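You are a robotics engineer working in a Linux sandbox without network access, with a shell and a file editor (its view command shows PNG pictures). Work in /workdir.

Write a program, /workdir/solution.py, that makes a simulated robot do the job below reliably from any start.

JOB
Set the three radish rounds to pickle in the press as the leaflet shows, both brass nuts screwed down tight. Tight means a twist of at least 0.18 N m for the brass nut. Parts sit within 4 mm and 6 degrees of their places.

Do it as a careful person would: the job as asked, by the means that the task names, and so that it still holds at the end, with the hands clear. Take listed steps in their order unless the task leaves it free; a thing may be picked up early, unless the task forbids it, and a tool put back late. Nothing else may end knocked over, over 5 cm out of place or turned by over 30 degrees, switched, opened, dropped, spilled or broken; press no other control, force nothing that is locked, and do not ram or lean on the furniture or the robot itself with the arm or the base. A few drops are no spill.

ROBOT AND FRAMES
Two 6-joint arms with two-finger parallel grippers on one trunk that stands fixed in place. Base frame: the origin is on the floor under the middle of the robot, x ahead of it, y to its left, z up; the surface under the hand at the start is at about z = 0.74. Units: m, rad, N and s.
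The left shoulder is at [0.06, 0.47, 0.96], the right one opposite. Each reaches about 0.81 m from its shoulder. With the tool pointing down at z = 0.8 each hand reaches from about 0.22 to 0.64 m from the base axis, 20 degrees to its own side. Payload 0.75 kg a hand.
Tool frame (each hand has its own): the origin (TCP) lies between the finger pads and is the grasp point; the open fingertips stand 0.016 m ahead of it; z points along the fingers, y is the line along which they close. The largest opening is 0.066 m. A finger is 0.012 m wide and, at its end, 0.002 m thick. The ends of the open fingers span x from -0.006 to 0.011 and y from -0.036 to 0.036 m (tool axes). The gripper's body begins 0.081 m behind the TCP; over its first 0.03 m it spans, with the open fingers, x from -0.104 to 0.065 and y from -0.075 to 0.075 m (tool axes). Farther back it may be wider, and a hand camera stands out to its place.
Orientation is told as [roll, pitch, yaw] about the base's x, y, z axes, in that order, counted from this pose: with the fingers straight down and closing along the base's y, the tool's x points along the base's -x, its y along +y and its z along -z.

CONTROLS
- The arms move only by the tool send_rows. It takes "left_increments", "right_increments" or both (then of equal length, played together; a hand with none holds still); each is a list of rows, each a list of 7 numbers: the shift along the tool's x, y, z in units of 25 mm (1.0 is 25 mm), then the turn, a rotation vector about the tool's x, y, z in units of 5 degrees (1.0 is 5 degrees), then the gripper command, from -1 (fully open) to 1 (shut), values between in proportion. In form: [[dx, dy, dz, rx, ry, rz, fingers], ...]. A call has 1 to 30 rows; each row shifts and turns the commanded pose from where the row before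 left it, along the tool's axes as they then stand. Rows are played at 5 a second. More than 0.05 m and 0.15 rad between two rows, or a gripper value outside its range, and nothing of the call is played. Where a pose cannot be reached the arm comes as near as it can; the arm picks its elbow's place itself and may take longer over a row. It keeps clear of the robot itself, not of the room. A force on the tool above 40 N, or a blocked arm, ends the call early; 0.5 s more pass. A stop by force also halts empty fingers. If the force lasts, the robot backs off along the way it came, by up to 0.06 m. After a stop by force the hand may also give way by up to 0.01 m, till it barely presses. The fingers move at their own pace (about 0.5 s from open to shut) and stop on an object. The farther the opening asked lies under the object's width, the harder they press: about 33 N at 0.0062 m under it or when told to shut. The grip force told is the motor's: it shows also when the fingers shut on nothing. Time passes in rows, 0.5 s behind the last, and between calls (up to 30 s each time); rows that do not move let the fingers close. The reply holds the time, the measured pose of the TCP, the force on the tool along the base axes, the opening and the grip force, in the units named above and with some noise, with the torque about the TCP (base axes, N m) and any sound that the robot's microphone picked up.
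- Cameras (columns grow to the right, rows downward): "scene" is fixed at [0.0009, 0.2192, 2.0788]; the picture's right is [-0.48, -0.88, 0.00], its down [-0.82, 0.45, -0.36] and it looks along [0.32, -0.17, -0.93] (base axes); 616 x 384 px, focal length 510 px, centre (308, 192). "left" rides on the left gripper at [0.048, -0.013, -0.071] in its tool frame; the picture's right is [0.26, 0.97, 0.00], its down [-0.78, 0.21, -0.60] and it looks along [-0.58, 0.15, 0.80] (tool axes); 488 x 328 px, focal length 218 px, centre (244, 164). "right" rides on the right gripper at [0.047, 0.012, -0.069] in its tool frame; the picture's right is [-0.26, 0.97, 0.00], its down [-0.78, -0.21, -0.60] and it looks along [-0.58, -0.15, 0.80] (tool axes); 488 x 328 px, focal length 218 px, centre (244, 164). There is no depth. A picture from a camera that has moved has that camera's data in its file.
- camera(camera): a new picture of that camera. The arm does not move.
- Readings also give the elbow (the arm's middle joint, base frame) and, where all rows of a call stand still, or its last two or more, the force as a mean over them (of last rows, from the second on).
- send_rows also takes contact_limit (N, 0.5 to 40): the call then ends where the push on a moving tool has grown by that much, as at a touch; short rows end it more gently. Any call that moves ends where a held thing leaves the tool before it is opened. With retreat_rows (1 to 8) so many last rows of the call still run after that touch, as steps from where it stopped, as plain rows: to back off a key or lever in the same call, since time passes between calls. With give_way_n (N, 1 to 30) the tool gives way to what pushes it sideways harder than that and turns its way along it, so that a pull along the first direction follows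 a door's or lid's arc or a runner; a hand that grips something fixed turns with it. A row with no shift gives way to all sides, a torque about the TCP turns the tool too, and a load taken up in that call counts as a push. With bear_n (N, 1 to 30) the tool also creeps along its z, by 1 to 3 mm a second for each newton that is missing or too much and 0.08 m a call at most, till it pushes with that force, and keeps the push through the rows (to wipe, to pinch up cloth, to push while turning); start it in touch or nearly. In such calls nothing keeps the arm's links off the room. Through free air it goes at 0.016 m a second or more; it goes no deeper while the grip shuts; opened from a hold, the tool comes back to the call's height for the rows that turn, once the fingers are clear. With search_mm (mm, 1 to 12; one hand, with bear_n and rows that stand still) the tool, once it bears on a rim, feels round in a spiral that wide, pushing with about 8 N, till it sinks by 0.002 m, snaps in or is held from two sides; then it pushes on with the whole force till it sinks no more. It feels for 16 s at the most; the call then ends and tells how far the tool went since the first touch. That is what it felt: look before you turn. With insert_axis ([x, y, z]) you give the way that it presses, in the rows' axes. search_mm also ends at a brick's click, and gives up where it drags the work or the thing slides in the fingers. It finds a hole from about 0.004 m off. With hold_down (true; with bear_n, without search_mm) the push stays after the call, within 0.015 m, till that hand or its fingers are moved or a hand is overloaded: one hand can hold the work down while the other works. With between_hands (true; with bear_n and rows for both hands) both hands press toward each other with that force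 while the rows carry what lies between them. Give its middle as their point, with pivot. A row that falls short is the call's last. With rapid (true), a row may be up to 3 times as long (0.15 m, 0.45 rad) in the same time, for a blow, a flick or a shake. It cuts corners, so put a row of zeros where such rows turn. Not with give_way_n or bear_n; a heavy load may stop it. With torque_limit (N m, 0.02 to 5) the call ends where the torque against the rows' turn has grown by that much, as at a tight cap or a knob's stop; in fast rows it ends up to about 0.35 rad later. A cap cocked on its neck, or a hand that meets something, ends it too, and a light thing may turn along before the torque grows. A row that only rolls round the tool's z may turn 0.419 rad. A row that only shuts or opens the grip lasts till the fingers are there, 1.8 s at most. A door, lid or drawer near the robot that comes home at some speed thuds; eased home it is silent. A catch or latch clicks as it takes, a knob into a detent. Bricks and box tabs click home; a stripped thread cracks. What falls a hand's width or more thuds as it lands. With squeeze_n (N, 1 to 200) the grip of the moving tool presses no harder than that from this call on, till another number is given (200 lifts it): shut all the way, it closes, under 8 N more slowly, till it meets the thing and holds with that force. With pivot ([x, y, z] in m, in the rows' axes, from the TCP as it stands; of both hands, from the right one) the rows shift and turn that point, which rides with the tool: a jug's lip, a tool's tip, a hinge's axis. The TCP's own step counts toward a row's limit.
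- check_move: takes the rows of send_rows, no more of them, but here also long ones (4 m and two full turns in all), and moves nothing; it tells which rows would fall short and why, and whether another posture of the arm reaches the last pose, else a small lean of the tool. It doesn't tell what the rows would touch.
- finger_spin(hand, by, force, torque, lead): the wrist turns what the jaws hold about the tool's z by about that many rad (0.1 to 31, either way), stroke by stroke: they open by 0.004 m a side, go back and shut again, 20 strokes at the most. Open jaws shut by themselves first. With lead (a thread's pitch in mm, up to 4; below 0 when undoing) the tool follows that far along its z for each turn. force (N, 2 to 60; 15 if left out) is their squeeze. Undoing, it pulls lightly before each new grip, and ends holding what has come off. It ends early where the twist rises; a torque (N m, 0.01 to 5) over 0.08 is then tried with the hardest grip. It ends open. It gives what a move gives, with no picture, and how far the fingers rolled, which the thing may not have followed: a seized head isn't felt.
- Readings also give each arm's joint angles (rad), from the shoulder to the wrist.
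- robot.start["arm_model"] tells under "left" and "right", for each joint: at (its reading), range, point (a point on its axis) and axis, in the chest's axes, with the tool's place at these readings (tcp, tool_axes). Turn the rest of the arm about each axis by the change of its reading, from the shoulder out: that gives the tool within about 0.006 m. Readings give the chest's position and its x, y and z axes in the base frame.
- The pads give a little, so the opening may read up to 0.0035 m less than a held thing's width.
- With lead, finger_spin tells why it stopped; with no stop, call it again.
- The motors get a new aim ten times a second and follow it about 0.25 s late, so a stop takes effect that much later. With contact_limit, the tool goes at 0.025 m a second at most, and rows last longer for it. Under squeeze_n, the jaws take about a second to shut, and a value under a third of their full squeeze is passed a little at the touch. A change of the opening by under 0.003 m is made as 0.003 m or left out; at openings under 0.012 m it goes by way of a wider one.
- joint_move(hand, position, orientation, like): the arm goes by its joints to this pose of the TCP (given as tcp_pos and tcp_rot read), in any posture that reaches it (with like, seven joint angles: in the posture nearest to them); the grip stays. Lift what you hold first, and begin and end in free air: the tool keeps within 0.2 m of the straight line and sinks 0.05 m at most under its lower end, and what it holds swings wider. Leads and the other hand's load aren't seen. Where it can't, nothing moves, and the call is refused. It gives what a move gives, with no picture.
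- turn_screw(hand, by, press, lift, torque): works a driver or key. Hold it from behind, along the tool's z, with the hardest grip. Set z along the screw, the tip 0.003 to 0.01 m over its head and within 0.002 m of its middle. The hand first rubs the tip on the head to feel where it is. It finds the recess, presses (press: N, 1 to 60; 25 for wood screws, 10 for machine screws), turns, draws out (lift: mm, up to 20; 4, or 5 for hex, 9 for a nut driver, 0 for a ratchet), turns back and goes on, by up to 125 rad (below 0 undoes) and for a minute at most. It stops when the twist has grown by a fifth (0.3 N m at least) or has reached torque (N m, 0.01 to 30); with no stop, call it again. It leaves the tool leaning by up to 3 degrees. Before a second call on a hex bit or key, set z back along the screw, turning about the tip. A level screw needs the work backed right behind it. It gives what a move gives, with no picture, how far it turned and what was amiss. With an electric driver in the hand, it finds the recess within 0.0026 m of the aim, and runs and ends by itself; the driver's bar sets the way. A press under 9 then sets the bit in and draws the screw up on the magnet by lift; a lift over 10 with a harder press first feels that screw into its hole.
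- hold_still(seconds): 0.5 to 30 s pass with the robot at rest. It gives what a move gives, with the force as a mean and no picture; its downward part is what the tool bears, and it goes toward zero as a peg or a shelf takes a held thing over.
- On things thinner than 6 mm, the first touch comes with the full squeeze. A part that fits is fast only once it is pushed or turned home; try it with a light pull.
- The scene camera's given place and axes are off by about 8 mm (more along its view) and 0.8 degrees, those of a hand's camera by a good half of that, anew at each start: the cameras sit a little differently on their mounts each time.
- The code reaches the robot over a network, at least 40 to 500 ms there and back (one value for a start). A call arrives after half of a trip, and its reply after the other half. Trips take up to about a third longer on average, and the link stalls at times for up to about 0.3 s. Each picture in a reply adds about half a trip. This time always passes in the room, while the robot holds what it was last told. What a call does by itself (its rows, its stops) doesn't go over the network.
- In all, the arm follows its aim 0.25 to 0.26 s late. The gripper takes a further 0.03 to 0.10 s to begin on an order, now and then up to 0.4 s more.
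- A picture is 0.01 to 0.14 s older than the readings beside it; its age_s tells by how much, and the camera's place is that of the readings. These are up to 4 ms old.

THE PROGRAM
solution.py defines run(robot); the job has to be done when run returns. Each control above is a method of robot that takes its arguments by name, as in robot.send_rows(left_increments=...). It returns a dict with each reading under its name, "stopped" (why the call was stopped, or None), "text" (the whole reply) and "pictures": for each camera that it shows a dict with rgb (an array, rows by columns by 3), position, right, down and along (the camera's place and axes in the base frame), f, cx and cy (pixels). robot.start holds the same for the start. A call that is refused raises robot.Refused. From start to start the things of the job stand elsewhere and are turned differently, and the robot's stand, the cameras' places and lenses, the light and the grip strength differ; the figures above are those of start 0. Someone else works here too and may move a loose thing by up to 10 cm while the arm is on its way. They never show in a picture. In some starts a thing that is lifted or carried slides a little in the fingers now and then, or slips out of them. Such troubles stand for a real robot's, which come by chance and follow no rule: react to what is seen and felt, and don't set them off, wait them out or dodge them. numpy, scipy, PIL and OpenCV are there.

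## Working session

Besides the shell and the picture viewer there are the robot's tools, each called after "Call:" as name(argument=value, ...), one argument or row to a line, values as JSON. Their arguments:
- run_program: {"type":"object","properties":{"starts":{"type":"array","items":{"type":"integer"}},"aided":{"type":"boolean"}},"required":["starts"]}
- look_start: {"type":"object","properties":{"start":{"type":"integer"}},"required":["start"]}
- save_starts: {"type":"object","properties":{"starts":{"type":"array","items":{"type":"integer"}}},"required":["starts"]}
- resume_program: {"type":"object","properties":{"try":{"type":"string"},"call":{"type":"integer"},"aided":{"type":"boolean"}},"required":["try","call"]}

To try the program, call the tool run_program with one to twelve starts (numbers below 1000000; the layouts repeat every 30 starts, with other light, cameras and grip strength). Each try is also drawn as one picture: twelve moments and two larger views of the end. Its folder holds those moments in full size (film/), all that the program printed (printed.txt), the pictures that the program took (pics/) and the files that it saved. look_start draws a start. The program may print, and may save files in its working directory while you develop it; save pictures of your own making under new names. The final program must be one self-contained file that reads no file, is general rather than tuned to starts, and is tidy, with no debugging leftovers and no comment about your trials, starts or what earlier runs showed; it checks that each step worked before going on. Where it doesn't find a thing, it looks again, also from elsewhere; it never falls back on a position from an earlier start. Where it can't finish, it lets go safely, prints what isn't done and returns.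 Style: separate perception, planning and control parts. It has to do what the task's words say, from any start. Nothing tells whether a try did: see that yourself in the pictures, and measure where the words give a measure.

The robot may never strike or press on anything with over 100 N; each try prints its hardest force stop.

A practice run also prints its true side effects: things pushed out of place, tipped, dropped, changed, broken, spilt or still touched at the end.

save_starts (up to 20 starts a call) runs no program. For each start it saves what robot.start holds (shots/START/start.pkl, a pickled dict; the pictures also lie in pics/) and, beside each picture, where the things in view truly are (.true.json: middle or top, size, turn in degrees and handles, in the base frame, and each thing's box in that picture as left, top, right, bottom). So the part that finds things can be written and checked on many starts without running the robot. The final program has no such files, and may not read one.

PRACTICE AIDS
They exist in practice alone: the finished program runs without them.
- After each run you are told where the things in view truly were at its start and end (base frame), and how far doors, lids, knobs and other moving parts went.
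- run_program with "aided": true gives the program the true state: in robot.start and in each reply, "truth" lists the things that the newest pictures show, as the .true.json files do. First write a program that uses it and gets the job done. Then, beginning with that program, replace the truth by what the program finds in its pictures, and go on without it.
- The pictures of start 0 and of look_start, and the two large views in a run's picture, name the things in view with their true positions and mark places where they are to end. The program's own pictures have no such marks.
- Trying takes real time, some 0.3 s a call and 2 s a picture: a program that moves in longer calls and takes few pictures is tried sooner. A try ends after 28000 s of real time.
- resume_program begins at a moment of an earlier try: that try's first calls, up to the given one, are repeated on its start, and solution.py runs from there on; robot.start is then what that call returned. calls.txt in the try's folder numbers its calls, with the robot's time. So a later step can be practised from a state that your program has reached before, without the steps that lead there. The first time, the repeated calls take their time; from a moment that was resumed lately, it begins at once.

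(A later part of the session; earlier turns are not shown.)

```bash
cd /workdir && grep -n "CARRY nut.*screwed" runs/037_start2/dev.txt; awk -F'[][ ]' '$2>=395 && $2<=470' runs/037_start2/dev.txt | grep -v "fit " | cut -c1-200 | head -30; sed -n 100,172p src/20_parts.py
```

```text
248:[405 664s] CARRY nut right lean 0 merit 4.6 [ 398.9 -199.2] -> nut 1 screwed tight
327:[535 878s] CARRY nut left lean 0 merit 4.5 [376.1  21.6] -> nut 2 screwed tight
[395 653s]    descend r 3 [ 1.  -1.  -1.3]   0.6/0 0.6/-0 1.0/0
[396 653s]    holes [-14.  -10.3] [array([-109.4,    0.7]), array([107.1,   0.6])]
[396 653s]    descend r 0 [ 0.3 -0.6 -1.5]  
[398 655s]    holes [-15.5 -15.5] [array([-109. ,    0.7]), array([107.6,   0.6])]
[402 660s]    descend r 4 [ 0.6  9.8 -4.1] [-0.1  0.  -0. ]  0.8/-0 0.9/-0 0.6/6
[403 661s]    fingers 46 -> 46.4 0.0
[405 664s]   SEAT est [0. 0. 0.] true [(array([ 0., -1., 90.]), 0)]
[405 664s] CARRY nut right lean 0 merit 4.6 [ 398.9 -199.2] -> nut 1 screwed tight
[409 670s]    settle r 0 [ 2.7  3.3 -0.1]  
[411 671s]    fingers 44 -> 44.0 0.0
[412 672s]    settle r 1 [ 0.9 -0.3 -2.9]  
[415 676s]    descend r 3 [ 2.  -0.5  1.2]   1.2/2 0.7/2 2.0/1
[416 678s]    fingers 0 -> 28.2 30.3
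[425 692s]    settle r 1 [ 0.3  0.2 -0.8]  
[426 692s]    settle r 0 [ 0.5  0.1 -1.8]  
[426 692s]    settle r 0 [ 0.5  1.1 -1.8]  
[429 696s]    descend r 3 [ 1.4  9.5 -1.7] [-0.1  0.1 -0. ]  0.2/-1 0.3/3
[431 698s]    settle r 0 [ 0.9  0.7 -1.3]  
[434 701s]    descend r 3 [0.7 8.2 0.3] [-0.1  0.1 -0. ]  0.9/0 0.6/6
[440 708s]    settle r 4 [ 0.3 -0.2 -1.5]  
[443 712s]    descend r 3 [ 1.7 13.3 -1.4] [-0.1  0.1 -0. ]  1.6/0 1.7/7
[446 715s]    settle r 1 [ 1.  -0.2 -2.2]  
[449 718s]    descend r 3 [ 0.2 11.6  2.5] [-0.1  0.2  0. ]  1.3/-0 1.6/9
[453 723s]    settle r 2 [ 0.4 -0.  -5.2]  
[456 726s]    descend r 3 [ 1.4 11.   0.2] [-0.2  0.1 -0. ]  1.0/-2 2.1/8
[461 732s]    settle r 3 [0.3 1.7 0.6]  
[466 737s]    descend r 5 [ 2.8  6.1 -4.1] [ 0.  -0.  -0.1]  0.7/0 0.4/2 2.7/5 3.0/7
[468 740s]    fingers 40 -> 40.5 0.0
        self.centres, self.slabs = apply(T, np.reshape(self.centres, (-1, 3))), np.array(self.slabs)
        self.axes, self.footprints = SLAB_AXES @ T[:3, :3].T, [apply(T, part) for part in self.footprints]
        self.corners = np.vstack(self.footprints) if self.footprints else self.point
        self.size = np.r_[np.ptp(self.corners[:, :2], axis=0), self.corners[:, 2].max()]
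        return self


def tub_shape():
    shape = Shape("tub", math.pi)
    shape.block((0, 0, 0), 250, 116, 14, "brown", spacing=5)
    shape.block((0, 0, 14), 171, 82, 8)
    for side in (-1, 1):
        shape.block((0, side * 43, 14), 178, 3.5, 52)
        shape.block((side * 87.3, 0, 14), 3.5, 89, 52)
        for bottom, top, diameter in ((14, 87, 18), (87, 117.3, 7)):
            shape.drum((side * POST_X, 0, bottom), diameter, top - bottom)
        shape.patch((side * POST_X, 0, 87), circle(18, 20), "mirror")
        shape.patch((side * POST_X, 0, 117.3), circle(6.1, 10), "mirror", FINE_MARK)
    points, normals = rectangle(174.2, 85.5, 4, margin=7)
    shape.line(points + UP * 65.2, np.cross(UP, normals), UP, normals, "blue", RIDGE)
    return shape.finish()


def grid_shape():
    shape = Shape("grid", math.pi)
    shape.block((0, 0, 0), 166, 78, 5, "green", spacing=3)
    for side in (-1, 1):
        shape.block((side * 28, 0, 5), 4, 72, 18, "green", spacing=3)
    points, normals = circle(5, 4)
    for bay, x, y in itertools.product((-56, 0, 56), (-13, 0, 13), (-24, -8, 8, 24)):
        shape.patch((bay + x, y, 5), (points, -normals), "bright green", FINE_MARK)
    return shape.finish()


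def radish_shape():
    shape = Shape("radish round", 0)
    shape.drum((0, 0, 0.5), 46, 20.5, "mirror")
    shape.patch((0, 0, 22), circle(44.4, 48), "white")
    return shape.finish()


def plate_shape():
    shape = Shape("plate", math.pi)
    shape.block((0, 0, 0), 164, 76, 10, "tan", spacing=3)
    shape.block((0, 0, 10), 70, 26, 30, "tan", spacing=3)
    return shape.finish()


def bar_shape():
    shape = Shape("bar", math.pi)
    shape.block((0, 0, 0), 250, 32, 16, "brown", spacing=3)
    for side in (-1, 1):
        shape.patch((side * POST_X, 0, 16), circle(9.5, 16), "mirror")
    return shape.finish()


def nut_shape():
    shape = Shape("nut", 0)
    shape.drum((0, 0, 2.3), 27.7, 13.2, "gold")
    shape.patch((0, 0, 16.3), circle(8.9, 20), "dark")
    return shape.finish()


def toppled_nut_shape(name, symmetry, T):
    """A nut whose foot, a narrow boss under a flange, points along the z axis of T."""
    shape = Shape(name, symmetry)
    shape.drum((0, 0, 3), 27.5, 10.3, "gold")
    shape.drum((0, 0, 13.3), 17, 4.7, "gold")
    for z, diameter, count, cue in ((13.5, 27, 36, "mirror"), (18, 17, 28, "mirror"), (18, 10.2, 20, "dark")):
        shape.patch((0, 0, z), circle(diameter, count), cue, FINE_MARK)
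    return shape.finish(T)
```

```bash
cd /workdir && awk -F'[][ ]' '$2>=460' runs/039_start9/dev.txt | cut -c1-200 | head -60; grep "CARRY\|SLIDE\|DRAG" runs/039_start10/dev.txt | cut -c1-150
```

```text
[460 806s]    fingers 0 -> 7.0 33.2
[460 806s] SETBACK the fingers did not close on the part
[461 807s]    fingers 13 -> 13.2 0.1
[469 824s]    fit nut 0.97/55 [ 2.4 -3.3 -0.5] [-0.  -0.  -0.2] err [  2.5 -10.4  -3.8] yaw 0.0 tilt 0.0/0
[469 824s]    fit nut 0.26/16 [1.2 0.5 0.3] [-0. -0. -0.] err [54.4 80.5 -6.9] yaw 0.0 tilt 0.0/0
[475 838s]    fit nut 0.98/54 [ 1.4 -4.  -2.8] [ 0.   0.  -0.3] err [ 3.5 -7.8 -6. ] yaw 0.0 tilt 0.0/0
[475 838s]    fit nut 0.33/20 [-1.1  0.6  1.2] [ 0. -0.  0.] err [71.4 -3.3 53.9] yaw 0.0 tilt 0.0/0
[475 838s]    fit nut 0.37/22 [-3.6 -5.4  0.1] [-0.  0.  0.] err [ 68.9 -43.2  52.9] yaw 0.0 tilt 0.0/0
[475 838s]    fit nut 0.26/16 [-0.5 -0.4  0.3] [-0.   0.  -0.1] err [52.5 81.8 -7. ] yaw 0.0 tilt 0.0/0
[483 860s]    fit nut 0.75/40 [-1.2  3.  -3.8] [-0.  -0.   0.3] err [-4.1  6.2 -7.1] yaw 0.0 tilt 0.0/0
[485 864s]    fit nut 0.84/43 [ 2.8  5.1 -3. ] [-0.  0. -0.] err [ 4.9  8.  -6.2] yaw 0.0 tilt 0.0/0
[485 864s]    fit nut 0.29/17 [-0.6  2.8  1.7] [ 0.   0.  -0.1] err [ 72.  -54.3  54.4] yaw 0.0 tilt 0.0/0
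[485 864s]    fit nut 0.28/16 [7.1 4.4 4. ] [-0.  0.  0.] err [ 84.2 -14.3  56.7] yaw 0.0 tilt 0.0/0
[485 864s]    fit nut 0.25/15 [-2.9  0.5 -1.1] [-0. -0. -0.] err [ 71.9 -40.8  51.6] yaw 0.0 tilt 0.0/0
[487 871s] CARRY nut left lean 8 merit 3.8 [377.   38.2] -> [375.   5.]
[490 885s]    fit nut 0.79/49 [-1.1  0.8  0.7] [ 0.  -0.   6.4] err [ 0.4 -0.6 -0.8] yaw 0.0 tilt 0.0/0
[490 885s]    fit uptur 0.45/45 [ 0.8  1.2 -0.2] [ 0.  -0.   0.4] err [ 2.3 -1.2 -0.4] yaw 0.0 tilt 0.0/0
[490 885s]    fit falle 0.77/39 [-0.8  0.4 -0.1] [ 0.   0.1 10.5] err [ 0.5 -1.1  4.5] yaw -81.8 tilt 0.1/0
[490 885s]    fit falle 0.75/74 [ 2.7 -0.2  2.7] [ 0.  -0.5 17.6] err [-1.2 -0.3  7.3] yaw -74.8 tilt 0.5/0
[490 885s] SETBACK the nut does not lie as was thought
[497 901s]    fit nut 0.92/23 [ 2.7 -3.2 -0.4] [ 0.  -0.  -0.1] err [  5.2 -15.7  -7.6] yaw 0.0 tilt 0.0/0
[497 901s]    fit nut 0.47/14 [ 2.9 -0.5  0.6] [-0.  0. -0.] err [46.3 91.1  5.4] yaw 0.0 tilt 0.0/0
[499 906s] CARRY fallen nut left lean 8 merit 7.7 [374.7  39.7] -> [375. 230.]
[501 913s]    fit nut 0.72/45 [-1.9 -0.1  0.6] [-0.   0.   0.5] err [ 0.6 -0.6 -0.9] yaw 0.0 tilt 0.0/0
[501 913s]    fit uptur 0.53/52 [-2.   0.   1.7] [-0.  0. -2.] err [ 0.7 -0.8  1.6] yaw 0.0 tilt 0.0/0
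[502 916s]    settle l 0 [ 1.3  2.7 -0.2]  
[504 917s]    fingers 44 -> 43.6 0.1
[504 917s]    settle l 0 [ 0.7  0.  -3.2]  
[508 922s]    descend l 4 [ 1.9 -1.6  0.5]   0.6/2 1.1/1 0.2/2 1.9/1
[509 924s]    fingers 0 -> 27.6 33.8
[520 943s]    descend l 4 [ 1.6 19.1  5.5] [0.1 0.1 0. ]  0.3/0 0.3/6 1.2/18
[521 944s]    fingers 42 -> 42.4 0.0
[525 949s] CARRY nut left lean 15 merit 3.7 [422.3 131.1] -> [300.  50.]
[527 960s]    fit nut 0.12/7 [ 4.1  2.  -0.5] [-0.   0.   0.4] err [ 54.8 -92.2  12.2] yaw 0.0 tilt 0.0/0
[527 960s]    fit uptur 0.12/18 [ 0.5 -0.4  0.5] [-0.  -0.  -0.4] err [ 50.5 -92.5  14.5] yaw 0.0 tilt 0.0/0
[527 960s]    fit nut 0.11/7 [4.  1.8 0.5] [-0.  0.  0.] err [ 54.6 -92.4  13.3] yaw 0.0 tilt 0.0/0
[527 960s] SETBACK the nut is not where it was
[534 975s]    fit nut 1.00/62 [ 4.1 -5.2 -6. ] [ 0.   0.  -8.2] err [-6.2  3.2 10.7] yaw 0.0 tilt 0.0/0
[534 975s]    fit nut 0.48/14 [5.1 3.5 0.2] [-0. -0. -0.] err [  59.4 -102.5   -1. ] yaw 0.0 tilt 0.0/0
[536 981s] CARRY nut left lean 20 merit 3.2 [431.4 120.5] -> [300.  50.]
[538 993s]    fit nut 0.31/14 [ 6.7 -5.3  3.3] [-0.  -0.   0.2] err [  60.3 -111.    16. ] yaw 0.0 tilt 0.0/0
[538 993s]    fit uptur 0.17/15 [ 1.4 -3.1  1. ] [ 0.   0.  -0.2] err [  58.1 -105.7   15. ] yaw 0.0 tilt 0.0/0
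[538 993s]    fit nut 0.22/12 [ 4.5 -6.6  2.2] [ 0. -0.  0.] err [  57.9 -110.3   15. ] yaw 0.0 tilt 0.0/0
[538 993s] SETBACK the nut is not where it was
[545 1008s]    fit nut 1.00/62 [ 7.3 -5.9 -7. ] [ 0.   0.  -2.8] err [-4.4  1.3  7.7] yaw 0.0 tilt 0.0/0
[547 1013s]    fit nut 0.78/14 [-4.   3.5 -0.4] [ 0.  -0.  -0.4] err [ 1.5 -7.9 16.3] yaw 0.0 tilt 0.0/0
[549 1018s]    fit nut 0.89/55 [-4.3  1.4 -5.7] [-0.  -0.  -6.4] err [ 6.1  1.9 11.1] yaw 0.0 tilt 0.0/0
[549 1018s]    fit nut 0.24/15 [ 4.1 -3.2 -0.2] [ 0. -0. -0.] err [148.5 -93.9  12.5] yaw 0.0 tilt 0.0/0
[551 1023s]    fit nut 1.00/39 [ 3.6  0.6 -0.4] [-0.  -0.   0.6] err [ 1.  -1.8 -1.6] yaw 0.0 tilt 0.0/0
[551 1023s]    fit nut 0.34/21 [-0.8 -0.6  0.7] [-0.  -0.  -0.1] err [  78.6 -185.3   57.5] yaw 0.0 tilt 0.0/0
[551 1023s]    fit nut 0.34/20 [-3.6 -2.6 -0.8] [-0. -0.  0.] err [  75.8 -228.4   56. ] yaw 0.0 tilt 0.0/0
[551 1023s]    fit nut 0.24/15 [-1.6 -0.7 -1. ] [-0.   0.   0.1] err [  55.4 -101.5   -2.3] yaw 0.0 tilt 0.0/0
[559 1044s]    fit nut 0.97/54 [-3.4  2.8  1.6] [ 0. -0. -0.] err [-1.1  0.6  0.3] yaw 0.0 tilt 0.0/0
[561 1048s]    fit nut 1.00/14 [-5.2  9.3  3. ] [-0.  -0.   0.1] err [-1.9 -1.9  1.7] yaw 0.0 tilt 0.0/0
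[561 1048s]    fit nut 0.22/13 [-5.5 -0.6 -1.9] [ 0.  -0.  -0.1] err [  76.4 -238.2   54.8] yaw 0.0 tilt 0.0/0
[561 1048s]    fit nut 0.45/28 [-5.9 13.4  4. ] [-0. -0.  0.] err [  78.3 -183.1   60.8] yaw 0.0 tilt 0.0/0
[563 1055s] CARRY nut left lean 8 merit 2.2 [450.3  39.9] -> [375.  20.]
[565 1068s]    fit nut 0.23/12 [ 3.4 -2.2  0.5] [-0.  0. -0.] err [  81.7 -185.3   58.2] yaw 0.0 tilt 0.0/0
[565 1068s]    fit uptur 0.12/11 [ 0.1 -3.8  0.7] [-0.  0. -0.] err [  78.4 -186.9   59.7] yaw 0.0 tilt 0.0/0
[565 1068s]    fit nut 0.23/12 [ 3.3 -2.2  0.5] [ 0.  0. -0.] err [  81.7 -185.3   58.3] yaw 0.0 tilt 0.0/0
[24 61s] SLIDE cutting board right 0 [370.9 -27.1] [-20.   0.]
[43 94s] CARRY grid left lean -15 merit 3.9 [595.4 128.2] -> [525. 200.]
[67 128s] DRAG left [-28.9  72.2]
[89 159s] DRAG right [-19.9   3. ]
[116 198s] CARRY grid left lean 25 merit 4.2 [526.5 198.9] -> the grid in the tub
[157 263s] CARRY radish round right lean -20 merit 2.7 [ 397.7 -200. ] -> a radish round in bay 2
[198 334s] CARRY radish round right lean 0 merit 3.5 [308.  -12.2] -> [315. -25.]
[221 367s] CARRY radish round right lean 0 merit 3.5 [321.2 -23.4] -> [330. -25.]
[241 402s] CARRY radish round right lean 0 merit 3.5 [321.3 -25.7] -> [315. -25.]
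[265 438s] CARRY radish round right lean 0 merit 3.5 [311.3 -23.6] -> [315. -25.]
[287 468s] CARRY radish round right lean 0 merit 3.5 [317.4 -18.4] -> [330. -10.]
[311 502s] CARRY radish round right lean -8 merit 4.1 [333.3  -3.9] -> a radish round in bay 1
[348 547s] CARRY radish round left lean 0 merit 3.5 [341.4  91.9] -> [345.  95.]
[374 586s] CARRY radish round left lean 0 merit 3.5 [347.4  92.1] -> [345.  95.]
[399 616s] CARRY radish round left lean 0 merit 3.5 [347.5  91. ] -> [345.  95.]
[424 645s] CARRY radish round left lean 0 merit 3.5 [348.1  91.1] -> [360.  80.]
[447 673s] CARRY radish round left lean 0 merit 3.5 [361.9  76.3] -> [360.  80.]
[471 704s] CARRY radish round left lean 0 merit 3.5 [356.9  81.3] -> [360.  80.]
[494 731s] CARRY radish round left lean 0 merit 3.5 [362.1  75.1] -> [360.  80.]
[518 762s] CARRY radish round left lean 0 merit 3.5 [357.1  77.9] -> [345.  80.]
[541 790s] CARRY radish round left lean 0 merit 3.5 [345.8  76.1] -> [345.  80.]
[564 817s] CARRY radish round left lean 0 merit 3.5 [347.2  74.8] -> [345.  80.]
[587 844s] CARRY radish round left lean 0 merit 3.5 [344.5  76. ] -> [345.  65.]
[610 872s] CARRY radish round left lean -8 merit 4.1 [347.5  59.5] -> a radish round in bay 3
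[648 920s] CARRY nut right lean 8 merit 3.4 [ 623.5 -336.5] -> [315.  50.]
[676 974s] SLIDE plate right 34 [ 633.1 -100.6] [-50. -50.]
[695 1010s] CARRY plate right lean -15 merit 5.0 [ 580.  -153.3] -> the plate on the rounds
[731 1065s] CARRY bar right lean 0 merit 4.2 [ 451.9 -288.1] -> the bar on the posts
[768 1114s] CARRY nut right lean 0 merit 4.6 [ 523.5 -358.2] -> nut 1 screwed tight
[873 1289s] CARRY nut left lean 0 merit 4.6 [316.7  53.7] -> nut 2 screwed tight
```

```bash
cd /workdir && cat src/43_planner.py
```

```text
# ======================================================================================
# Planning: the next move that brings a part nearer to its seat
# ======================================================================================

# The hand takes the thing at thing.pose @ turn @ grip and lets it go at target @ grip.
Carry = namedtuple("Carry", "merit thing hand grip turn opening target seat")
Tightening, Tipping = namedtuple("Tightening", Carry._fields), namedtuple("Tipping", Carry._fields)
Option = namedtuple("Option", "merit turn")
Slide = namedtuple("Slide", "thing hand press shift")
Centring = namedtuple("Centring", "thing hand press seat")
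Drag = namedtuple("Drag", "hand post grip shift")

TUB_REACH = (0.475, 0.008)  # no farther ahead and aside, each hand gets straight over its post
BOARD_LEEWAY = 0.028


def flood(regions, source):
    """Steps from the source cell to each cell, where each step keeps within one of the regions."""
    steps = np.full(regions[0].shape, np.inf)
    steps[source] = 0
    for count in range(1, sum(steps.shape)):
        kernel = cv2.getStructuringElement(cv2.MORPH_CROSS if count % 2 else cv2.MORPH_RECT, (3, 3))
        for region in regions:
            front = cv2.dilate((region & (steps < count)).astype(np.uint8), kernel) > 0
            steps[front & region & np.isinf(steps)] = count
    return steps


def upright(T):
    return flat_pose(*T[:2, 3], yaw_of(T), T[2, 3])


def widened(points, margin):
    return np.vstack([points + offset for offset in circle(2 * margin, 8)[0]])


class Planner:
    """Chooses hands, grips and stopovers by the reach and the room that they leave."""

    def __init__(self, world, models):
        self.world, self.models = world, models
        self.random = np.random.default_rng(0)
        self.board_moved = False  # it is eased aside once at the most
        self.tub_rest, self.tub_moves = None, 0  # where the tub was last left, and the moves since
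        self.mishaps = {hand: [] for hand in SIDE}  # tool poses at which a step has failed

    def _rate(self, hand, terrain, tools, opening, rise=0.05):
        """Merit of each tool pose, by the reach and the room that it leaves."""
        model = self.models[hand]
        slack = np.minimum(reach_slack(model, tools), reach_slack(model, raised(tools, rise)))
        room = np.full(slack.shape, -1.0)
        room[slack > 0] = terrain.room(tools[slack > 0], hand_points(hand, opening))
        merits = np.minimum(slack / 0.08, 1) + 0.1 * slack + 14 * np.sqrt(np.abs(room))
        return np.where(room < 0, -np.inf, merits - self._distrust(hand, tools))

    def _merits(self, hand, terrain, shape, T, opening, rise=0.05):
        """Merit of each grip (rows) at each turn that leaves the thing the same (columns)."""
        grips = GRIPS[shape]
        tools = (T @ grips.turns)[None] @ grips.poses[:, None]
        return self._rate(hand, terrain, tools, opening, rise) - grips.costs[:, None] / 2

    def _distrust(self, hand, tools):
        """How often steps have failed at or over these tool poses."""
        return sum((np.linalg.norm((tools - failed)[..., :2, 3], axis=-1) < 0.012) * 0.7 *
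                   (np.linalg.norm((tools - failed)[..., :3, :3], axis=(-1, -2)) < 0.17)
                   for failed in self.mishaps[hand])

    def _options(self, terrain, shape, T, opening, rise=0.05, styles=True):
        """For each hand and grip: its merit at the best of those turns, and that turn."""
        merits = np.array([self._merits(hand, terrain, shape, T, opening, rise) for hand in SIDE])
        return Option(np.where(styles, merits.max(2), -np.inf), merits.argmax(2))

    def _seat_options(self, terrain, seat):
        return self._options(terrain, seat.shape, self.world.tub.pose @ seat.pose,
                             GRIPS[seat.shape].width + 0.002, seat.entry + 0.005, seat.styles)

    def _pick_options(self, terrain, thing):
        """Open wide where there is room, else narrowly."""
        found = []
        for gap, cost in ((0.016, 0.0), (0.007, 0.6)):
            opening = GRIPS[thing.shape].width + gap
            option = self._options(terrain, thing.shape, self.world.resting(thing), opening)
            found.append((Option(option.merit - cost, option.turn), opening))
        return found

    @staticmethod
    def _pairing(first, second):
        """Merits of holding on from one pose to the other; the worse end counts the more."""
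        return np.minimum(first.merit, second.merit) + (first.merit + second.merit) / 2

    def _carry(self, thing, picks, place, target, seat=None):
        grips, carries = GRIPS[thing.shape], []
        for pick, opening in picks:
            merits = self._pairing(pick, place)
            best = np.unravel_index(merits.argmax(), merits.shape)
            carries.append(Carry(merits[best], thing, list(SIDE)[best[0]], grips.poses[best[1]],
                                 grips.turns[pick.turn[best]], opening,
                                 target @ grips.turns[place.turn[best]], seat))
        return self._best(carries)

    @staticmethod
    def _best(carries):
        return max((c for c in carries if c and c.merit > -np.inf), key=lambda c: c.merit, default=None)

    def direct(self, thing, seat):
        terrain = Terrain(self.world, thing)
        return self._carry(thing, self._pick_options(terrain, thing), self._seat_options(terrain, seat),
                           self.world.tub.pose @ seat.pose, seat)

    def _free_spots(self, terrain, thing):
        """Poses on the table or the board at which the thing would lie well clear of all else."""
        places = list(itertools.product(np.arange(0.24, 0.64, 0.015), np.arange(-0.4, 0.41, 0.015)))
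        yaws = np.arange(0, thing.shape.symmetry or 0.1, math.pi / 8)
        spots = []
        for level, margin in ((TABLE_Z, 0.016), (TABLE_Z + BOARD.size[2], 0.008)):
            poses = np.array([flat_pose(x, y, yaw, level) for x, y in places for yaw in yaws])
            spots += list(poses[terrain.crowding(thing.shape, poses, margin) == 0])
        return [spots[k] for k in self.random.permutation(len(spots))[:300]]

    def stopover(self, thing, seat=None, keep_off=None):
        """A carry to a free spot: one from which the seat is reached, or one off the given points."""
        terrain, shape = Terrain(self.world, thing), thing.shape
        if keep_off is not None:
            terrain.reserve(keep_off)
        picks = self._pick_options(terrain, thing)
        if not any(np.isfinite(pick.merit).any() for pick, _ in picks):
            return None
        onward, carries = seat and self._seat_options(terrain, seat), []
        for spot in self._free_spots(terrain, thing):
            place = self._options(terrain, shape, spot, picks[0][1])
            carry = self._carry(thing, picks, place, spot)
            if carry:
                legs = sorted((carry.merit, self._pairing(place, onward if seat else place).max()))
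                way = np.linalg.norm(spot[:3, 3] - thing.position)
                carries.append(carry._replace(merit=0.8 * legs[0] + 0.2 * legs[1] - way - 0.8))
        return self._best(carries)

    def righting(self, nut):
        """Tip a toppled nut toward its foot; where the hand cannot lean so far, carry it into the open."""
        terrain, grips, steepest = Terrain(self.world, nut), GRIPS[nut.shape], len(LEANS) - 1
        spots = (np.array(self._free_spots(terrain, nut))[:, None] @ grips.turns).reshape(-1, 4, 4)
        spots, moves = self.random.permutation(spots)[:900], []
        for (pick, opening), (k, hand) in itertools.product(self._pick_options(terrain, nut), enumerate(SIDE)):
            roomy = np.min([self._rate(hand, terrain, spots @ T @ grips.poses[steepest], grips.width + 0.016)
                            for T in (np.eye(4), tipped(nut.shape))], axis=0)
            spot = spots[roomy.argmax()]
            merits = pick.merit[k] + roomy.max() + self._rate(hand, terrain, spot @ grips.poses, opening)
            merits[steepest] += 3
            style = merits.argmax()
            moves.append((Tipping if style == steepest else Carry)(
                merits[style], nut, hand, grips.poses[style], grips.turns[pick.turn[k, style]], opening, spot, None))
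        return self._best(moves)

    def rest_for(self, arm):
        """A free spot nearby on which the hand can put down its load, as it now holds it."""
        thing, grips = arm.load, GRIPS[arm.load.shape]
        terrain = Terrain(self.world, thing)
        spots = (np.array(self._free_spots(terrain, thing))[:, None] @ grips.turns).reshape(-1, 4, 4)
        tools = spots @ inverse(arm.hold)
        slack = np.minimum(reach_slack(arm.model, tools), reach_slack(arm.model, raised(tools, 0.05)))
        room = terrain.room(raised(tools, 0.004), hand_points(arm.hand, grips.width + 0.016))
        ways = np.linalg.norm((tools - arm.tool)[:, :3], axis=(1, 2))
        merits = np.minimum(slack, 0.08) * 20 + 2 * np.sign(room) + 80 * room.clip(0) - 0.3 * ways
        return spots[np.argmax(merits - self._distrust(arm.hand, tools))]

    def _presses(self, thing, shifts, passable):
        """Ways to put shut fingertips on top of the thing, and at which shifts each is feasible."""
        shape, presses, feasible = thing.shape, [], []
        around = Terrain(self.world, thing)
        itself = Terrain(self.world, *(t for t in self.world.things if t is not thing))
        spots = np.array(list(itertools.product((0, -1, 1), (0, -1, 1), (0,))), float)
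        spots = (spots if shape.symmetry else unit(spots)) * (shape.size / 2 - 0.011)
        for spot, (lean, swing), hand in itertools.product(spots, np.radians(PRESS_STYLES), SIDE):
            point = apply(thing.pose, spot + shape.top_at(spot) * UP)
            R = tool_turn(bearing(hand, point) + swing, lean, bearing(hand, point))
            press = pose(point - R @ [PINCH[0], 0, FINGERTIP], R)
            press = raised(press, np.abs(R[2, :2]) @ [0.0065, 0.0022])
            if itself.room(raised(press, 0.003)[None], hand_points(hand, 0.0)) > 0:
                tools, model = shifted(press, shifts), self.models[hand]
                fine = passable & (reach_slack(model, raised(tools, -0.012)) > 0.005)
                fine &= reach_slack(model, raised(tools, 0.03)) > 0
                fine[fine] = around.room(raised(tools[fine], 0.003), hand_points(hand, 0.0)) >= 0.004
                presses.append((hand, press))
                feasible.append(fine)
        return presses, np.array(feasible)

    def slide(self, thing, seat):
        """A straight slide toward the nearest place at which the thing can be picked up, best for good."""
        terrain, shape, half = Terrain(self.world, thing), thing.shape, 26
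        here, cells = (half, half), np.dstack(np.indices((2 * half + 1,) * 2))
        shifts = (cells - here) @ np.eye(2, 3) * 0.01
        poses = shifted(flat_pose(*thing.position[:2], yaw_of(thing.pose)), shifts)
        crowding = terrain.crowding(shape, poses.reshape(-1, 4, 4), 0.008).reshape(poses.shape[:2])
        presses, feasible = self._presses(thing, shifts, crowding <= crowding[here] + 0.5)
        regions = [feasible[[hand == other for other, _ in presses]].any(0) for hand in SIDE]
        way, onward = flood(regions, here), self._seat_options(terrain, seat)
        merits = np.full(way.shape, -np.inf)
        for cell in map(tuple, cells[np.isfinite(way) & (crowding == 0) & (cells.sum(2) % 2 == 0)]):
            pick = self._options(terrain, shape, poses[cell], GRIPS[shape].width + 0.016)
            merits[cell] = max(self._pairing(pick, onward).max(), 2 * pick.merit.max() - 2.5) - 0.04 * way[cell]
        if np.isinf(merits.max()):
            return None
        rest = flood(regions, np.unravel_index(merits.argmax(), merits.shape))
        for cell in sorted(map(tuple, cells[rest < rest[here] - 1]), key=lambda c: rest[c] + 0.3 * way[c]):
            rows, columns = np.round(np.linspace(here, cell, 2 * half)).astype(int).T
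            for k in np.flatnonzero(feasible[:, rows, columns].all(1)):
                return Slide(thing, *presses[k], shifts[cell])
        return None

    def unblock(self, thing):
        """A carry that takes a loose neighbour away from the thing."""
        around = widened(apply(thing.pose, thing.shape.corners), 0.09)
        for other in self.world.loose_within(around, thing):
            carry = self.stopover(other, keep_off=around)
            if carry:
                return carry
        return None

    def candidates(self, seat):
        """The parts that may go on a seat; of two nuts, the one on the stud or on its side."""
        loose = [t for t in self.world.things if t.kind is seat.shape and t.pose is not None
                 and not any(fills(t, other) for other in SEATS)]
        if seat.shape is NUT:
            side = (self.world.tub.pose[:3, :3] @ seat.pose[:3, 3])[1]
            return sorted(loose, key=lambda t: (t.seat is not None, side * t.position[1]))[-1:]
        return loose

    def toward(self, seat):
        """The best move toward putting a part on the seat."""
        things = self.candidates(seat)
        if not things:
            return None
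        if things[0].shape is not seat.shape:
            return self.righting(things[0]) or self.slide(things[0], seat) or self.unblock(things[0])
        direct = self._best(self.direct(thing, seat) for thing in things if not self.world.leans(thing))
        if direct and direct.merit > 2.8:
            return direct
        if np.isinf(self._seat_options(Terrain(self.world), seat).merit.max()):
            return None
        return (self._best([direct, *(self.stopover(thing, seat) for thing in things)])
                or next(filter(None, (self.slide(thing, seat) for thing in things)), None)
                or self.unblock(things[0]))

    def _tub_place(self, tub):
        """The place for the tub between the arms, and how far the board keeps it from there."""
        posts = np.array([(tub @ post)[:2, 3] for post in POST_PLACES])
        posts[:, 0] = np.minimum(posts[:, 0], TUB_REACH[0])
        place = flat_pose(posts[:, 0].mean(), np.clip(tub[1, 3], -TUB_REACH[1], TUB_REACH[1]),
                          math.atan2(*(posts[1] - posts[0])[::-1]), tub[2, 3])
        terrain = Terrain(self.world, *(t for t in self.world.things if t is not self.world.board))
        allowed = terrain.crowding(TUB, tub[None], 0.006)[0] + 0.5
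        for short in np.arange(0, 0.08, 0.004):
            lane = np.array([blend(tub, shifted(place, [short, 0, 0]), k / 5) for k in range(1, 6)])
            if terrain.crowding(TUB, lane, 0.006).max() <= allowed:
                return lane[-1], short
        return place, 0.0

    def _short_slide(self, thing, shift):
        """The first hand and press that take the thing so far, if there is one."""
        presses, feasible = self._presses(thing, np.linspace(0, shift, 4), np.ones(4, bool))
        return next((press for press, fine in zip(presses, feasible) if fine.all()), None)

    def _board_slide(self, distance):
        shift = np.array([-min(distance, BOARD_LEEWAY), 0, 0])
        way = self._short_slide(self.world.board, shift)
        return way and Slide(self.world.board, *way, shift)

    def _stray_move(self, thing):
        """A move that brings a round, which lies astray in the tub, to the nearest open bay."""
        shifts = [((self.world.tub.pose @ seat.pose - thing.pose)[:3, 3] * [1, 1, 0], seat)
                  for seat in open_seats(self.world) if seat.shape is RADISH]
        shift, seat = min(shifts, key=lambda pair: np.linalg.norm(pair[0]))
        way = self._short_slide(thing, shift)
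        return Centring(thing, *way, seat) if way else self.direct(thing, seat)

    def _tub_move(self):
        """The next move that brings the tub within easy reach of both arms; None once it is."""
        tub = self.world.tub
        place, short = self._tub_place(upright(tub.pose))
        if short > 0.01 and self.world.board.pose is not None and not self.board_moved:
            self.board_moved = True
            return self._board_slide(short + 0.004) or self._tub_move()
        if max(np.linalg.norm(((place - tub.pose) @ post)[:2, 3]) for post in POST_PLACES) < 0.009:
            return None
        lane = np.vstack([apply(T, TUB.footprints[0]) for T in (tub.pose, place)])
        for thing in self.world.loose_within(lane, tub):
            carry = self.stopover(thing, keep_off=widened(lane, 0.02))
            if carry:
                return carry
        with_tub, without = Terrain(self.world), Terrain(self.world, tub)
        grips, drags = GRIPS[POST], []
        for post, hand in itertools.product(POST_PLACES, SIDE):
            start = upright(tub.pose) @ post
            shift = (place @ post - start)[:3, 3]
            merits = np.minimum(self._merits(hand, with_tub, POST, start, grips.width + 0.016),
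                                self._merits(hand, without, POST, shifted(start, shift), grips.width))
            style, turn = np.unravel_index(merits.argmax(), merits.shape)
            pulling = shift @ unit(start[:3, 3] - tub.position)
            if merits.max() > -np.inf and np.linalg.norm(shift) > 0.005:
                drags.append((pulling + np.linalg.norm(shift) + 0.001 * merits.max(),
                              Drag(hand, post, grips.turns[turn] @ grips.poses[style], shift)))
        return max(drags, key=lambda drag: drag[0])[1] if drags else None

    def next_move(self, seat):
        """First the tub is brought near, and the nuts out from behind it before it is built up."""
        tub = self.world.tub
        self.world.lay_flat(tub)
        if self.tub_rest is None or np.abs(apply(tub.pose - self.tub_rest, TUB.corners)).max() > 0.015:
            move = self._tub_move() if self.tub_moves < 8 else None
            if move:
                self.tub_moves += 1
                return move
            self.tub_rest, self.tub_moves = tub.pose, 0
        for thing in self.candidates(seat):
            if seat.shape is RADISH and self.world.in_tub(thing):
                return self._stray_move(thing)
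            if seat.shape is NUT and thing.seat is not None:
                carry = self.direct(thing, seat)
                return carry and Tightening(*carry)
        for nut_seat in NUT_SEATS if seat is PLATE_SEAT else ():
            move = self.toward(nut_seat)
            if isinstance(move, Carry) and move.seat is None and move.thing.stopovers < 2:
                return move
        return self.toward(seat)
```

```bash
cd /workdir && cat src/41_room.py src/42_grips.py src/40_poses.py; cat dev/p1.py
```

```text
# ======================================================================================
# Planning: the room that a hand needs
# ======================================================================================

def box_points(low, high, spacing):
    """Points on the faces of a box."""
    axes = [np.linspace(a, b, 2 + int((b - a) / spacing)) for a, b in zip(low, high)]
    points = np.array(list(itertools.product(*axes)))
    return points[((points == low) | (points == high)).any(1)]


@functools.lru_cache(maxsize=None)
def hand_points(hand, opening):
    """Points on a hand, in its tool frame; all but the fingers are taken a little too large."""
    points = []
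    for behind_tip in (0, 5, 10, 16, 22, 29, 36, 44, 53, 62, 72):
        flare = max(behind_tip - 44, 0) * 0.4
        for x in np.linspace(-4 - 0.172 * behind_tip - flare, 9 + 0.243 * behind_tip + flare / 4, 4):
            for y in opening / MM / 2 + np.array([0, min(1.7 + 0.455 * behind_tip, 24)]):
                points += [(x, y, 16 - behind_tip), (x, -y, 16 - behind_tip)]
    camera_y = CAMERA_MOUNT[hand][1, 3] / MM
    rail = box_points((-32, -79, -100), (32, 79, -66), 13)
    camera = box_points((34, camera_y - 16, -100), (66, camera_y + 16, -54), 13)
    housing = box_points((-119, -29, -139), (-32, 29, -80), 15)
    wrist = [circle(84, 14)[0] - depth * UP for depth in range(115, 220, 20)]
    return np.vstack([points, rail, camera, housing, *wrist]) * MM


def underside_points(shape):
    half = shape.size / 2
    if not shape.symmetry:
        return np.vstack([circle(shape.size[0], 16)[0], circle(half[0], 6)[0]])
    return box_points((-half[0], -half[1], 0), (half[0], half[1], 0), 0.009)


def moving_points(arm):
    """Points on the open hand and under what it holds."""
    points = hand_points(arm.hand, FULL_OPENING)
    return np.vstack([points, apply(arm.hold, underside_points(arm.load.shape))]) if arm.load else points


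class Terrain:
    """The heights of all that stands on the table, but for some excluded things."""

    RASTER = Raster(0.001)
    MARGINS = (0.0, 0.002, 0.004, 0.007, 0.012)

    def __init__(self, world, *excluded):
        solids = [apply(T, corners) for shape, T in world.others(*excluded)
                  for corners in shape.footprints]
        heights = np.full(self.RASTER.shape, TABLE_Z, np.float32)
        for corners in sorted(solids, key=lambda corners: corners[:, 2].max()):
            cv2.fillConvexPoly(heights, self.RASTER.hull(corners), corners[:, 2].max())
        self.heights = np.maximum(heights, self.RASTER.resampled(world.clutter))
        self.bare = self.RASTER.resampled(world.bare) > 0
        self.layers = [cv2.dilate(self.heights, self.RASTER.disc(m)) for m in self.MARGINS]

    def reserve(self, points):
        """Nothing is to be put down within the hull of these points."""
        self.bare = cv2.fillConvexPoly(self.bare.astype(np.uint8), self.RASTER.hull(points), 0) > 0

    def room(self, tools, points):
        """For each tool pose, the widest margin that its points keep; below 0 if they collide."""
        placed = apply_all(tools, points)
        cells = self.RASTER.cells(placed)
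        cleared = sum((placed[..., 2] > layer[cells]).all(1) for layer in self.layers)
        return np.r_[-1.0, self.MARGINS][cleared]

    def crowding(self, shape, poses, margin):
        """For each pose of a thing, how much of it lacks this margin of free, level ground."""
        free = (self.bare & (np.abs(self.heights - poses[0, 2, 3]) < 0.003)).astype(np.uint8)
        gaps = cv2.distanceTransform(free, cv2.DIST_L2, 3) * self.RASTER.cell
        cells = self.RASTER.cells(apply_all(poses, underside_points(shape)))
        return np.maximum(1 - gaps[cells] / margin, 0).sum(1)


def route(model, terrain, points, start, goal, pace):
    """Joint angles that lead from start to goal, up and over whatever lies between."""
    for level in np.arange(min(start[2, 3], goal[2, 3]), 1.1, 0.015):
        ends = [T if T[2, 3] >= level else within_reach(model, raised(T, level - T[2, 3]))
                for T in (start, goal)]
        first, last = joints_for(model.hand, np.array(ends))
        joints = np.linspace(first, last, 40)
        room = terrain.room(raised(forward(model.hand, joints), -0.018), points)
        if room.min() >= Terrain.MARGINS[-1] and stand_gap(model, joints).min() > 0:
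            break
    path = joint_path(first, last, pace)
    if ends[0] is not start:
        path = straight_path(model.hand, start, ends[0], 0.6 * pace) + path
    if ends[1] is not goal:
        path += straight_path(model.hand, ends[1], goal, 0.6 * pace)
    return path


def vantage(world, arm, thing, near, focus):
    """The tool pose, turned like near and not far from it, that tells best where the thing is.

    The focus is the pose, along the thing's axes, that matters the most.
    """
    offsets = np.array(list(itertools.product(*[np.arange(-0.12, 0.13, 0.03)] * 2, (0.02, 0.045, 0.08, 0.13))))
    tools = shifted(near, offsets)
    room = Terrain(world, arm.load).room(raised(tools, -0.015), moving_points(arm))
    usable = (reach_slack(arm.model, tools) > 0.01) & (room >= Terrain.MARGINS[-1])
    picture, shape = arm.blank_picture(), thing.shape
    stiffness = np.linalg.inv(resting_doubt(shape, 6, 4))

    def cost(k):
        picture.place = tools[k] @ arm.model.mount
        others = world.others(thing, arm.load) + ([(arm.load.shape, tools[k] @ arm.hold)] if arm.load else [])
        index = telling_edges(picture, shape, thing.pose, others)
        if len(index) < 20:
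            return np.inf
        J = edge_jacobian(picture, thing.pose, shape.point[index],
                          edge_frames(picture, shape, thing.pose, index)[1])
        variance = np.diag(carried(np.linalg.inv(J.T @ J / 9 + stiffness), np.eye(4), focus))
        doubt = math.sqrt(variance[:2].sum() + bool(shape.symmetry) * variance[5] * 0.1 ** 2)
        return doubt + 0.012 * np.linalg.norm(offsets[k] - 0.035 * UP) + 0.05 / len(index)

    return tools[min(np.flatnonzero(usable), key=cost)] if usable.any() else raised(near, 0.045)


# ======================================================================================
# Planning: how each part can be held, and where it belongs
# ======================================================================================

PINCH = np.array([2.5, 0.0, 8.0]) * MM  # the point of the tool that is put on a grip's spot
# Shut fingers that slide a thing: how far they lean, and how far the hand is swung (degrees).
PRESS_STYLES = [(0, 0), (20, 0), (33, 0), (40, 0), (47, 0),
                *((lean, side * swing) for lean, swing in ((34, 90), (40, 90), (40, 30), (47, 60))
                  for side in (-1, 1))]
LEANS = (-30, -25, -20, -15, -8, 0, 8, 15, 20, 25, 30, 35, 40, 45)


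class Grips:
    """Tool poses along a thing's own axes. The fingers always close level."""

    def __init__(self, shape, spots, facings, width, squeeze):
        styles = list(itertools.product(spots, np.radians(facings), np.radians(LEANS)))
        turns = [tool_turn(facing, lean) for _, facing, lean in styles]
        self.poses = np.array([pose(np.array(spot) * MM - R @ PINCH, R)
                               for (spot, _, _), R in zip(styles, turns)])
        self.spots = np.array([spot for spot, _, _ in styles]) * MM
        self.leans = np.array([lean for _, _, lean in styles])
        self.costs = 0.6 * self.leans ** 2 + 8 * np.linalg.norm(self.spots[:, :2], axis=1)
        self.turns = np.array([turn_pose(yaw) for yaw in
                               np.arange(0, 6.28, shape.symmetry or math.pi / 12)])
        self.width, self.squeeze = width * MM, squeeze


GRIPS = {
    GRID: Grips(GRID, [(28, y, 18) for y in (-20, -10, 0, 10, 20)], (-90, 90), 4, 30),
    RADISH: Grips(RADISH, [(0, 0, 20)], (0,), 46, 12),
    PLATE: Grips(PLATE, [(x, 0, 25) for x in (-22, -11, 0, 11, 22)], (0,), 26, 30),
    BAR: Grips(BAR, [(x, 0, 11) for x in (-POST_X, -72, -35, 0, 35, 72)], (0,), 32, 40),
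    NUT: Grips(NUT, [(-1.5, 0, 10.5), (0, 0, 14)], (0,), 28, 40),
    UPTURNED_NUT: Grips(UPTURNED_NUT, [(0, 0, 12.5), (0, 0, 10.5)], (0,), 28, 40),
    FALLEN_NUT: Grips(FALLEN_NUT, [(-2, 0, 14)], (0, 180), 28, 40),
    POST: Grips(POST, [(0, 0, 50), (0, 0, 77)], (0,), 18, 40),
}


def tipped(shape):
    """The pose over a spot at which a nut touches down, once the hand has swung from its steepest lean."""
    T = pose(rotation=rot_y(math.radians(80)))
    corners = apply(T, shape.corners)
    return shifted(T, -np.r_[corners[:, :2].mean(0), corners[:, 2].min()])


# A seat lies along the tub's axes; a part enters it from so high, and styles tells which grips do.
Seat = namedtuple("Seat", "name shape pose entry styles")


def seat(name, shape, x, z, entry, styles=True):
    return Seat(name, shape, pose(np.array([x, 0, z]) * MM), (entry - z) * MM, styles)


GRID_SEAT = seat("the grid in the tub", GRID, 0, 22, 66)
RADISH_SEATS = [seat(f"a radish round in bay {k + 2}", RADISH, 56 * k, 27, 66) for k in (0, -1, 1)]
PLATE_SEAT = seat("the plate on the rounds", PLATE, 0, 49, 66)
BAR_SEAT = seat("the bar on the posts", BAR, 0, 89, 117,
                (GRIPS[BAR].leans >= 0) & (GRIPS[BAR].spots[:, 0] < -0.1))
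NUT_SEATS = [seat(f"nut {k + 1} screwed tight", NUT, POST_X * side, 105, 117,
                  (GRIPS[NUT].leans == 0) & (GRIPS[NUT].spots[:, 2] < 0.012))
             for k, side in enumerate((-1, 1))]
SEATS = [GRID_SEAT, *RADISH_SEATS, PLATE_SEAT, BAR_SEAT, *NUT_SEATS]


def fills(thing, seat):
    """Whether the thing was seen to sit right; the margin grows toward the 4 mm allowed, try by try."""
    if thing.shape is not seat.shape or thing.seat is None:
        return False
    gap = (thing.seat - seat.pose)[:3, 3]
    return (np.linalg.norm(gap[:2]) < min(0.0025 + 0.0005 * thing.attempts, 0.0045)
            and abs(gap[2]) < 0.006 and tilt_of(thing.seat) < math.radians(5))


def open_seats(world):
    return [seat for seat in SEATS if not any(fills(thing, seat) for thing in world.things)]


# ======================================================================================
# Planning: poses that a hand can reach
# ======================================================================================

def bearing(hand, point):
    """Direction of a point as seen from the shoulder."""
    return math.atan2(*(point[:2] - SHOULDER[hand][:2])[::-1])


def tool_turn(facing, lean=0.0, toward=None):
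    """The camera looks along facing; the fingers lean from the vertical toward a direction."""
    toward = facing if toward is None else toward
    return rot_exp(lean * heading(toward - math.pi / 2)) @ rot_z(facing) @ POINTING_DOWN


def stand_gap(model, joints):
    """How far the hand keeps from the robot's stand at these true joint angles."""
    middles = apply_all(forward(model.hand, joints - model.offsets), HAND_BALLS[:, :3])
    return (np.maximum(middles[..., 0] - STAND_FRONT, middles[..., 2] - STAND_TOP) - HAND_BALLS[:, 3]).min(-1)


def reach_slack(model, T):
    """How far the arm is from its limits at one pose or a stack of poses (rad)."""
    joints = joints_for(model.hand, T)
    q1, q2, q3, q4, q5, q6 = np.moveaxis(joints - model.offsets, -1, 0)
    return np.min([1.16 - q2, (q3 - 0.56) / 2, 2.6 - q3, 2.0 - np.abs(q1), 1.9 - np.abs(q4),
                   (q5 - 0.15) / 2, 2.12 - q5, 2.85 - np.abs(q6), 4 * stand_gap(model, joints)], axis=0)


def within_reach(model, T):
    """T, drawn back toward the shoulder as far as the elbow needs."""
    while (joints_for(model.hand, T) - model.offsets)[2] < 0.62:
        T = shifted(T, -0.003 * heading(bearing(model.hand, wrist_of(T))))
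    return T


def park_pose(hand):
    position = np.array([0.27, -0.60 * SIDE[hand], 1.05])
    return pose(position, tool_turn(0.0))


def view_pose(hand, point, swing, lean, distance):
    """A tool pose whose camera sees the point beside the fingertips."""
    outward = bearing(hand, point)
    R = tool_turn(outward + SIDE[hand] * swing, lean, outward)
    sight = unit([-0.3, -0.1 * SIDE[hand], 1.0])
    return pose(point - R @ (CAMERA_MOUNT[hand][:3, 3] + distance * sight), R)


def easing(length):
    """Shares of a way that is so many rows long, with the last rows slowing down."""
    left = np.r_[np.arange(math.ceil(length - 0.6) - 1, -1, -1) + 0.6, 0.15]
    return np.r_[1 - left[left < length] / max(length, 1e-6), 1.0]


def straight_path(hand, start, goal, pace):
    step = difference(start, goal)
    length = max(np.linalg.norm(step[:3]) / pace, np.linalg.norm(step[3:]) / (4 * pace))
    return [joints_for(hand, blend(start, goal, share)) for share in easing(length)]


def joint_path(start, goal, pace):
    length = max(np.linalg.norm((goal - start)[:3]) * 0.5 / pace,
                 np.linalg.norm((goal - start)[3:]) / (3.5 * pace))
    return [start + share * (goal - start) for share in easing(length)]
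exec(open('/workdir/dev/lib.py').read())
from lay import layout
def true_world(s):
    W=World(); R=TopView.RASTER; c=np.zeros(R.shape,np.uint8); pts=R.points(0)
    for t in layout(s):
        T=flat_pose(*t['centre'][:2],math.radians(t['yaw']),t['centre'][2]-t['size'][2]/2)
        if t['name'] in SH:
            th=next((x for x in W.things if x.shape is SH[t['name']] and x.pose is None),None)
            if th: th.pose=T; T[2,3]=TABLE_Z+(0.006 if T[2,3]>.7445 else 0.003 if T[2,3]>.7415 else 0)
        else: cv2.fillConvexPoly(c,R.hull(apply(T,np.array([[1,1,0],[1,-1,0],[-1,1,0],[-1,-1,0]])*(np.array(t['size'])/2+.006))),1)
    c[(pts[...,0]>.715)&(np.abs(pts[...,1]+.02)<.19)]=1
    d=cv2.distanceTransform(c,cv2.DIST_L2,3)*R.cell
    W.clutter=c*(TABLE_Z+.06+np.where(pts[...,0]>.7,1.4,.3)*d); W.bare=(c==0)&(pts[...,0]>.25); return W
def lean_of(G): return round(math.degrees(math.asin(G[2,0]*-1)))
def play(s,seed=0,shake=False):
    W=true_world(s); rng=np.random.default_rng(seed+s); M={h:ArmModel(h) for h in SIDE}
    for m in M.values(): m.errors[:6]=rng.normal(size=6)*np.radians([1,.8,1,3,2,3])
    P=Planner(W,M); out=[]; t0=time.time(); W.tub.pose[2,3]=TABLE_Z; W.place(W.tub,W.tub.pose)
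    def do(m):
        if isinstance(m,Carry):
            out.append(f"{m.thing.shape.name[:3]}{'' if m.seat else '>'}{m.hand[0].upper()}{lean_of(m.grip)}({m.merit:.1f})"); m.thing.pose=m.target
            if m.seat: m.thing.seat=inverse(W.tub.pose)@m.target
            else: m.thing.stopovers+=1
        elif isinstance(m,Slide): out.append(f"slide-{m.thing.shape.name[:3]}{m.hand[0].upper()}{round(math.degrees(math.acos(-m.press[2,2])))}{(m.shift[:2]*100).round().astype(int)}"); m.thing.pose=shifted(m.thing.pose,m.shift)
        else:
            out.append(f"drag{m.hand[0].upper()}{lean_of(m.grip)}{(m.shift[:2]*1e3).round().astype(int)}"); a=(W.tub.pose@m.post)[:3,3]+m.shift; b=(W.tub.pose@inverse(m.post))[:3,3]; u=unit(a-b)*np.sign(m.post[0,3])
            W.place(W.tub,flat_pose(*(a-u*m.post[0,3])[:2],math.atan2(u[1],u[0])))
    for st in [GRID_SEAT,*RADISH_SEATS,PLATE_SEAT,BAR_SEAT,*NUT_SEATS]:
        for k in range(14):
            ths=P.candidates(st)
            if shake and k==0:
                t=ths[0]; te=Terrain(W,t); c=shifted(flat_pose(*t.position[:2],yaw_of(t.pose)),np.c_[rng.uniform(-.07,.07,(200,2)),np.zeros(200)]); c=c[(te.crowding(t.shape,c,.005)==0)&(c[:,0,3]<.68)]
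                if len(c): t.pose=c[0]
            m=P.next_move(st)
            if m is None: out.append('FAIL:'+st.name); t=ths[0]; t.seat=st.pose; t.pose=W.tub.pose@st.pose; break
            do(m)
            if getattr(m,'seat',None): break
        else: out.append('LOOP')
    print(s,*out,f'{time.time()-t0:.0f}s',flush=True)
if __name__=='__main__':
    for s in eval(sys.argv[1]): play(s,shake=len(sys.argv)>2)
```

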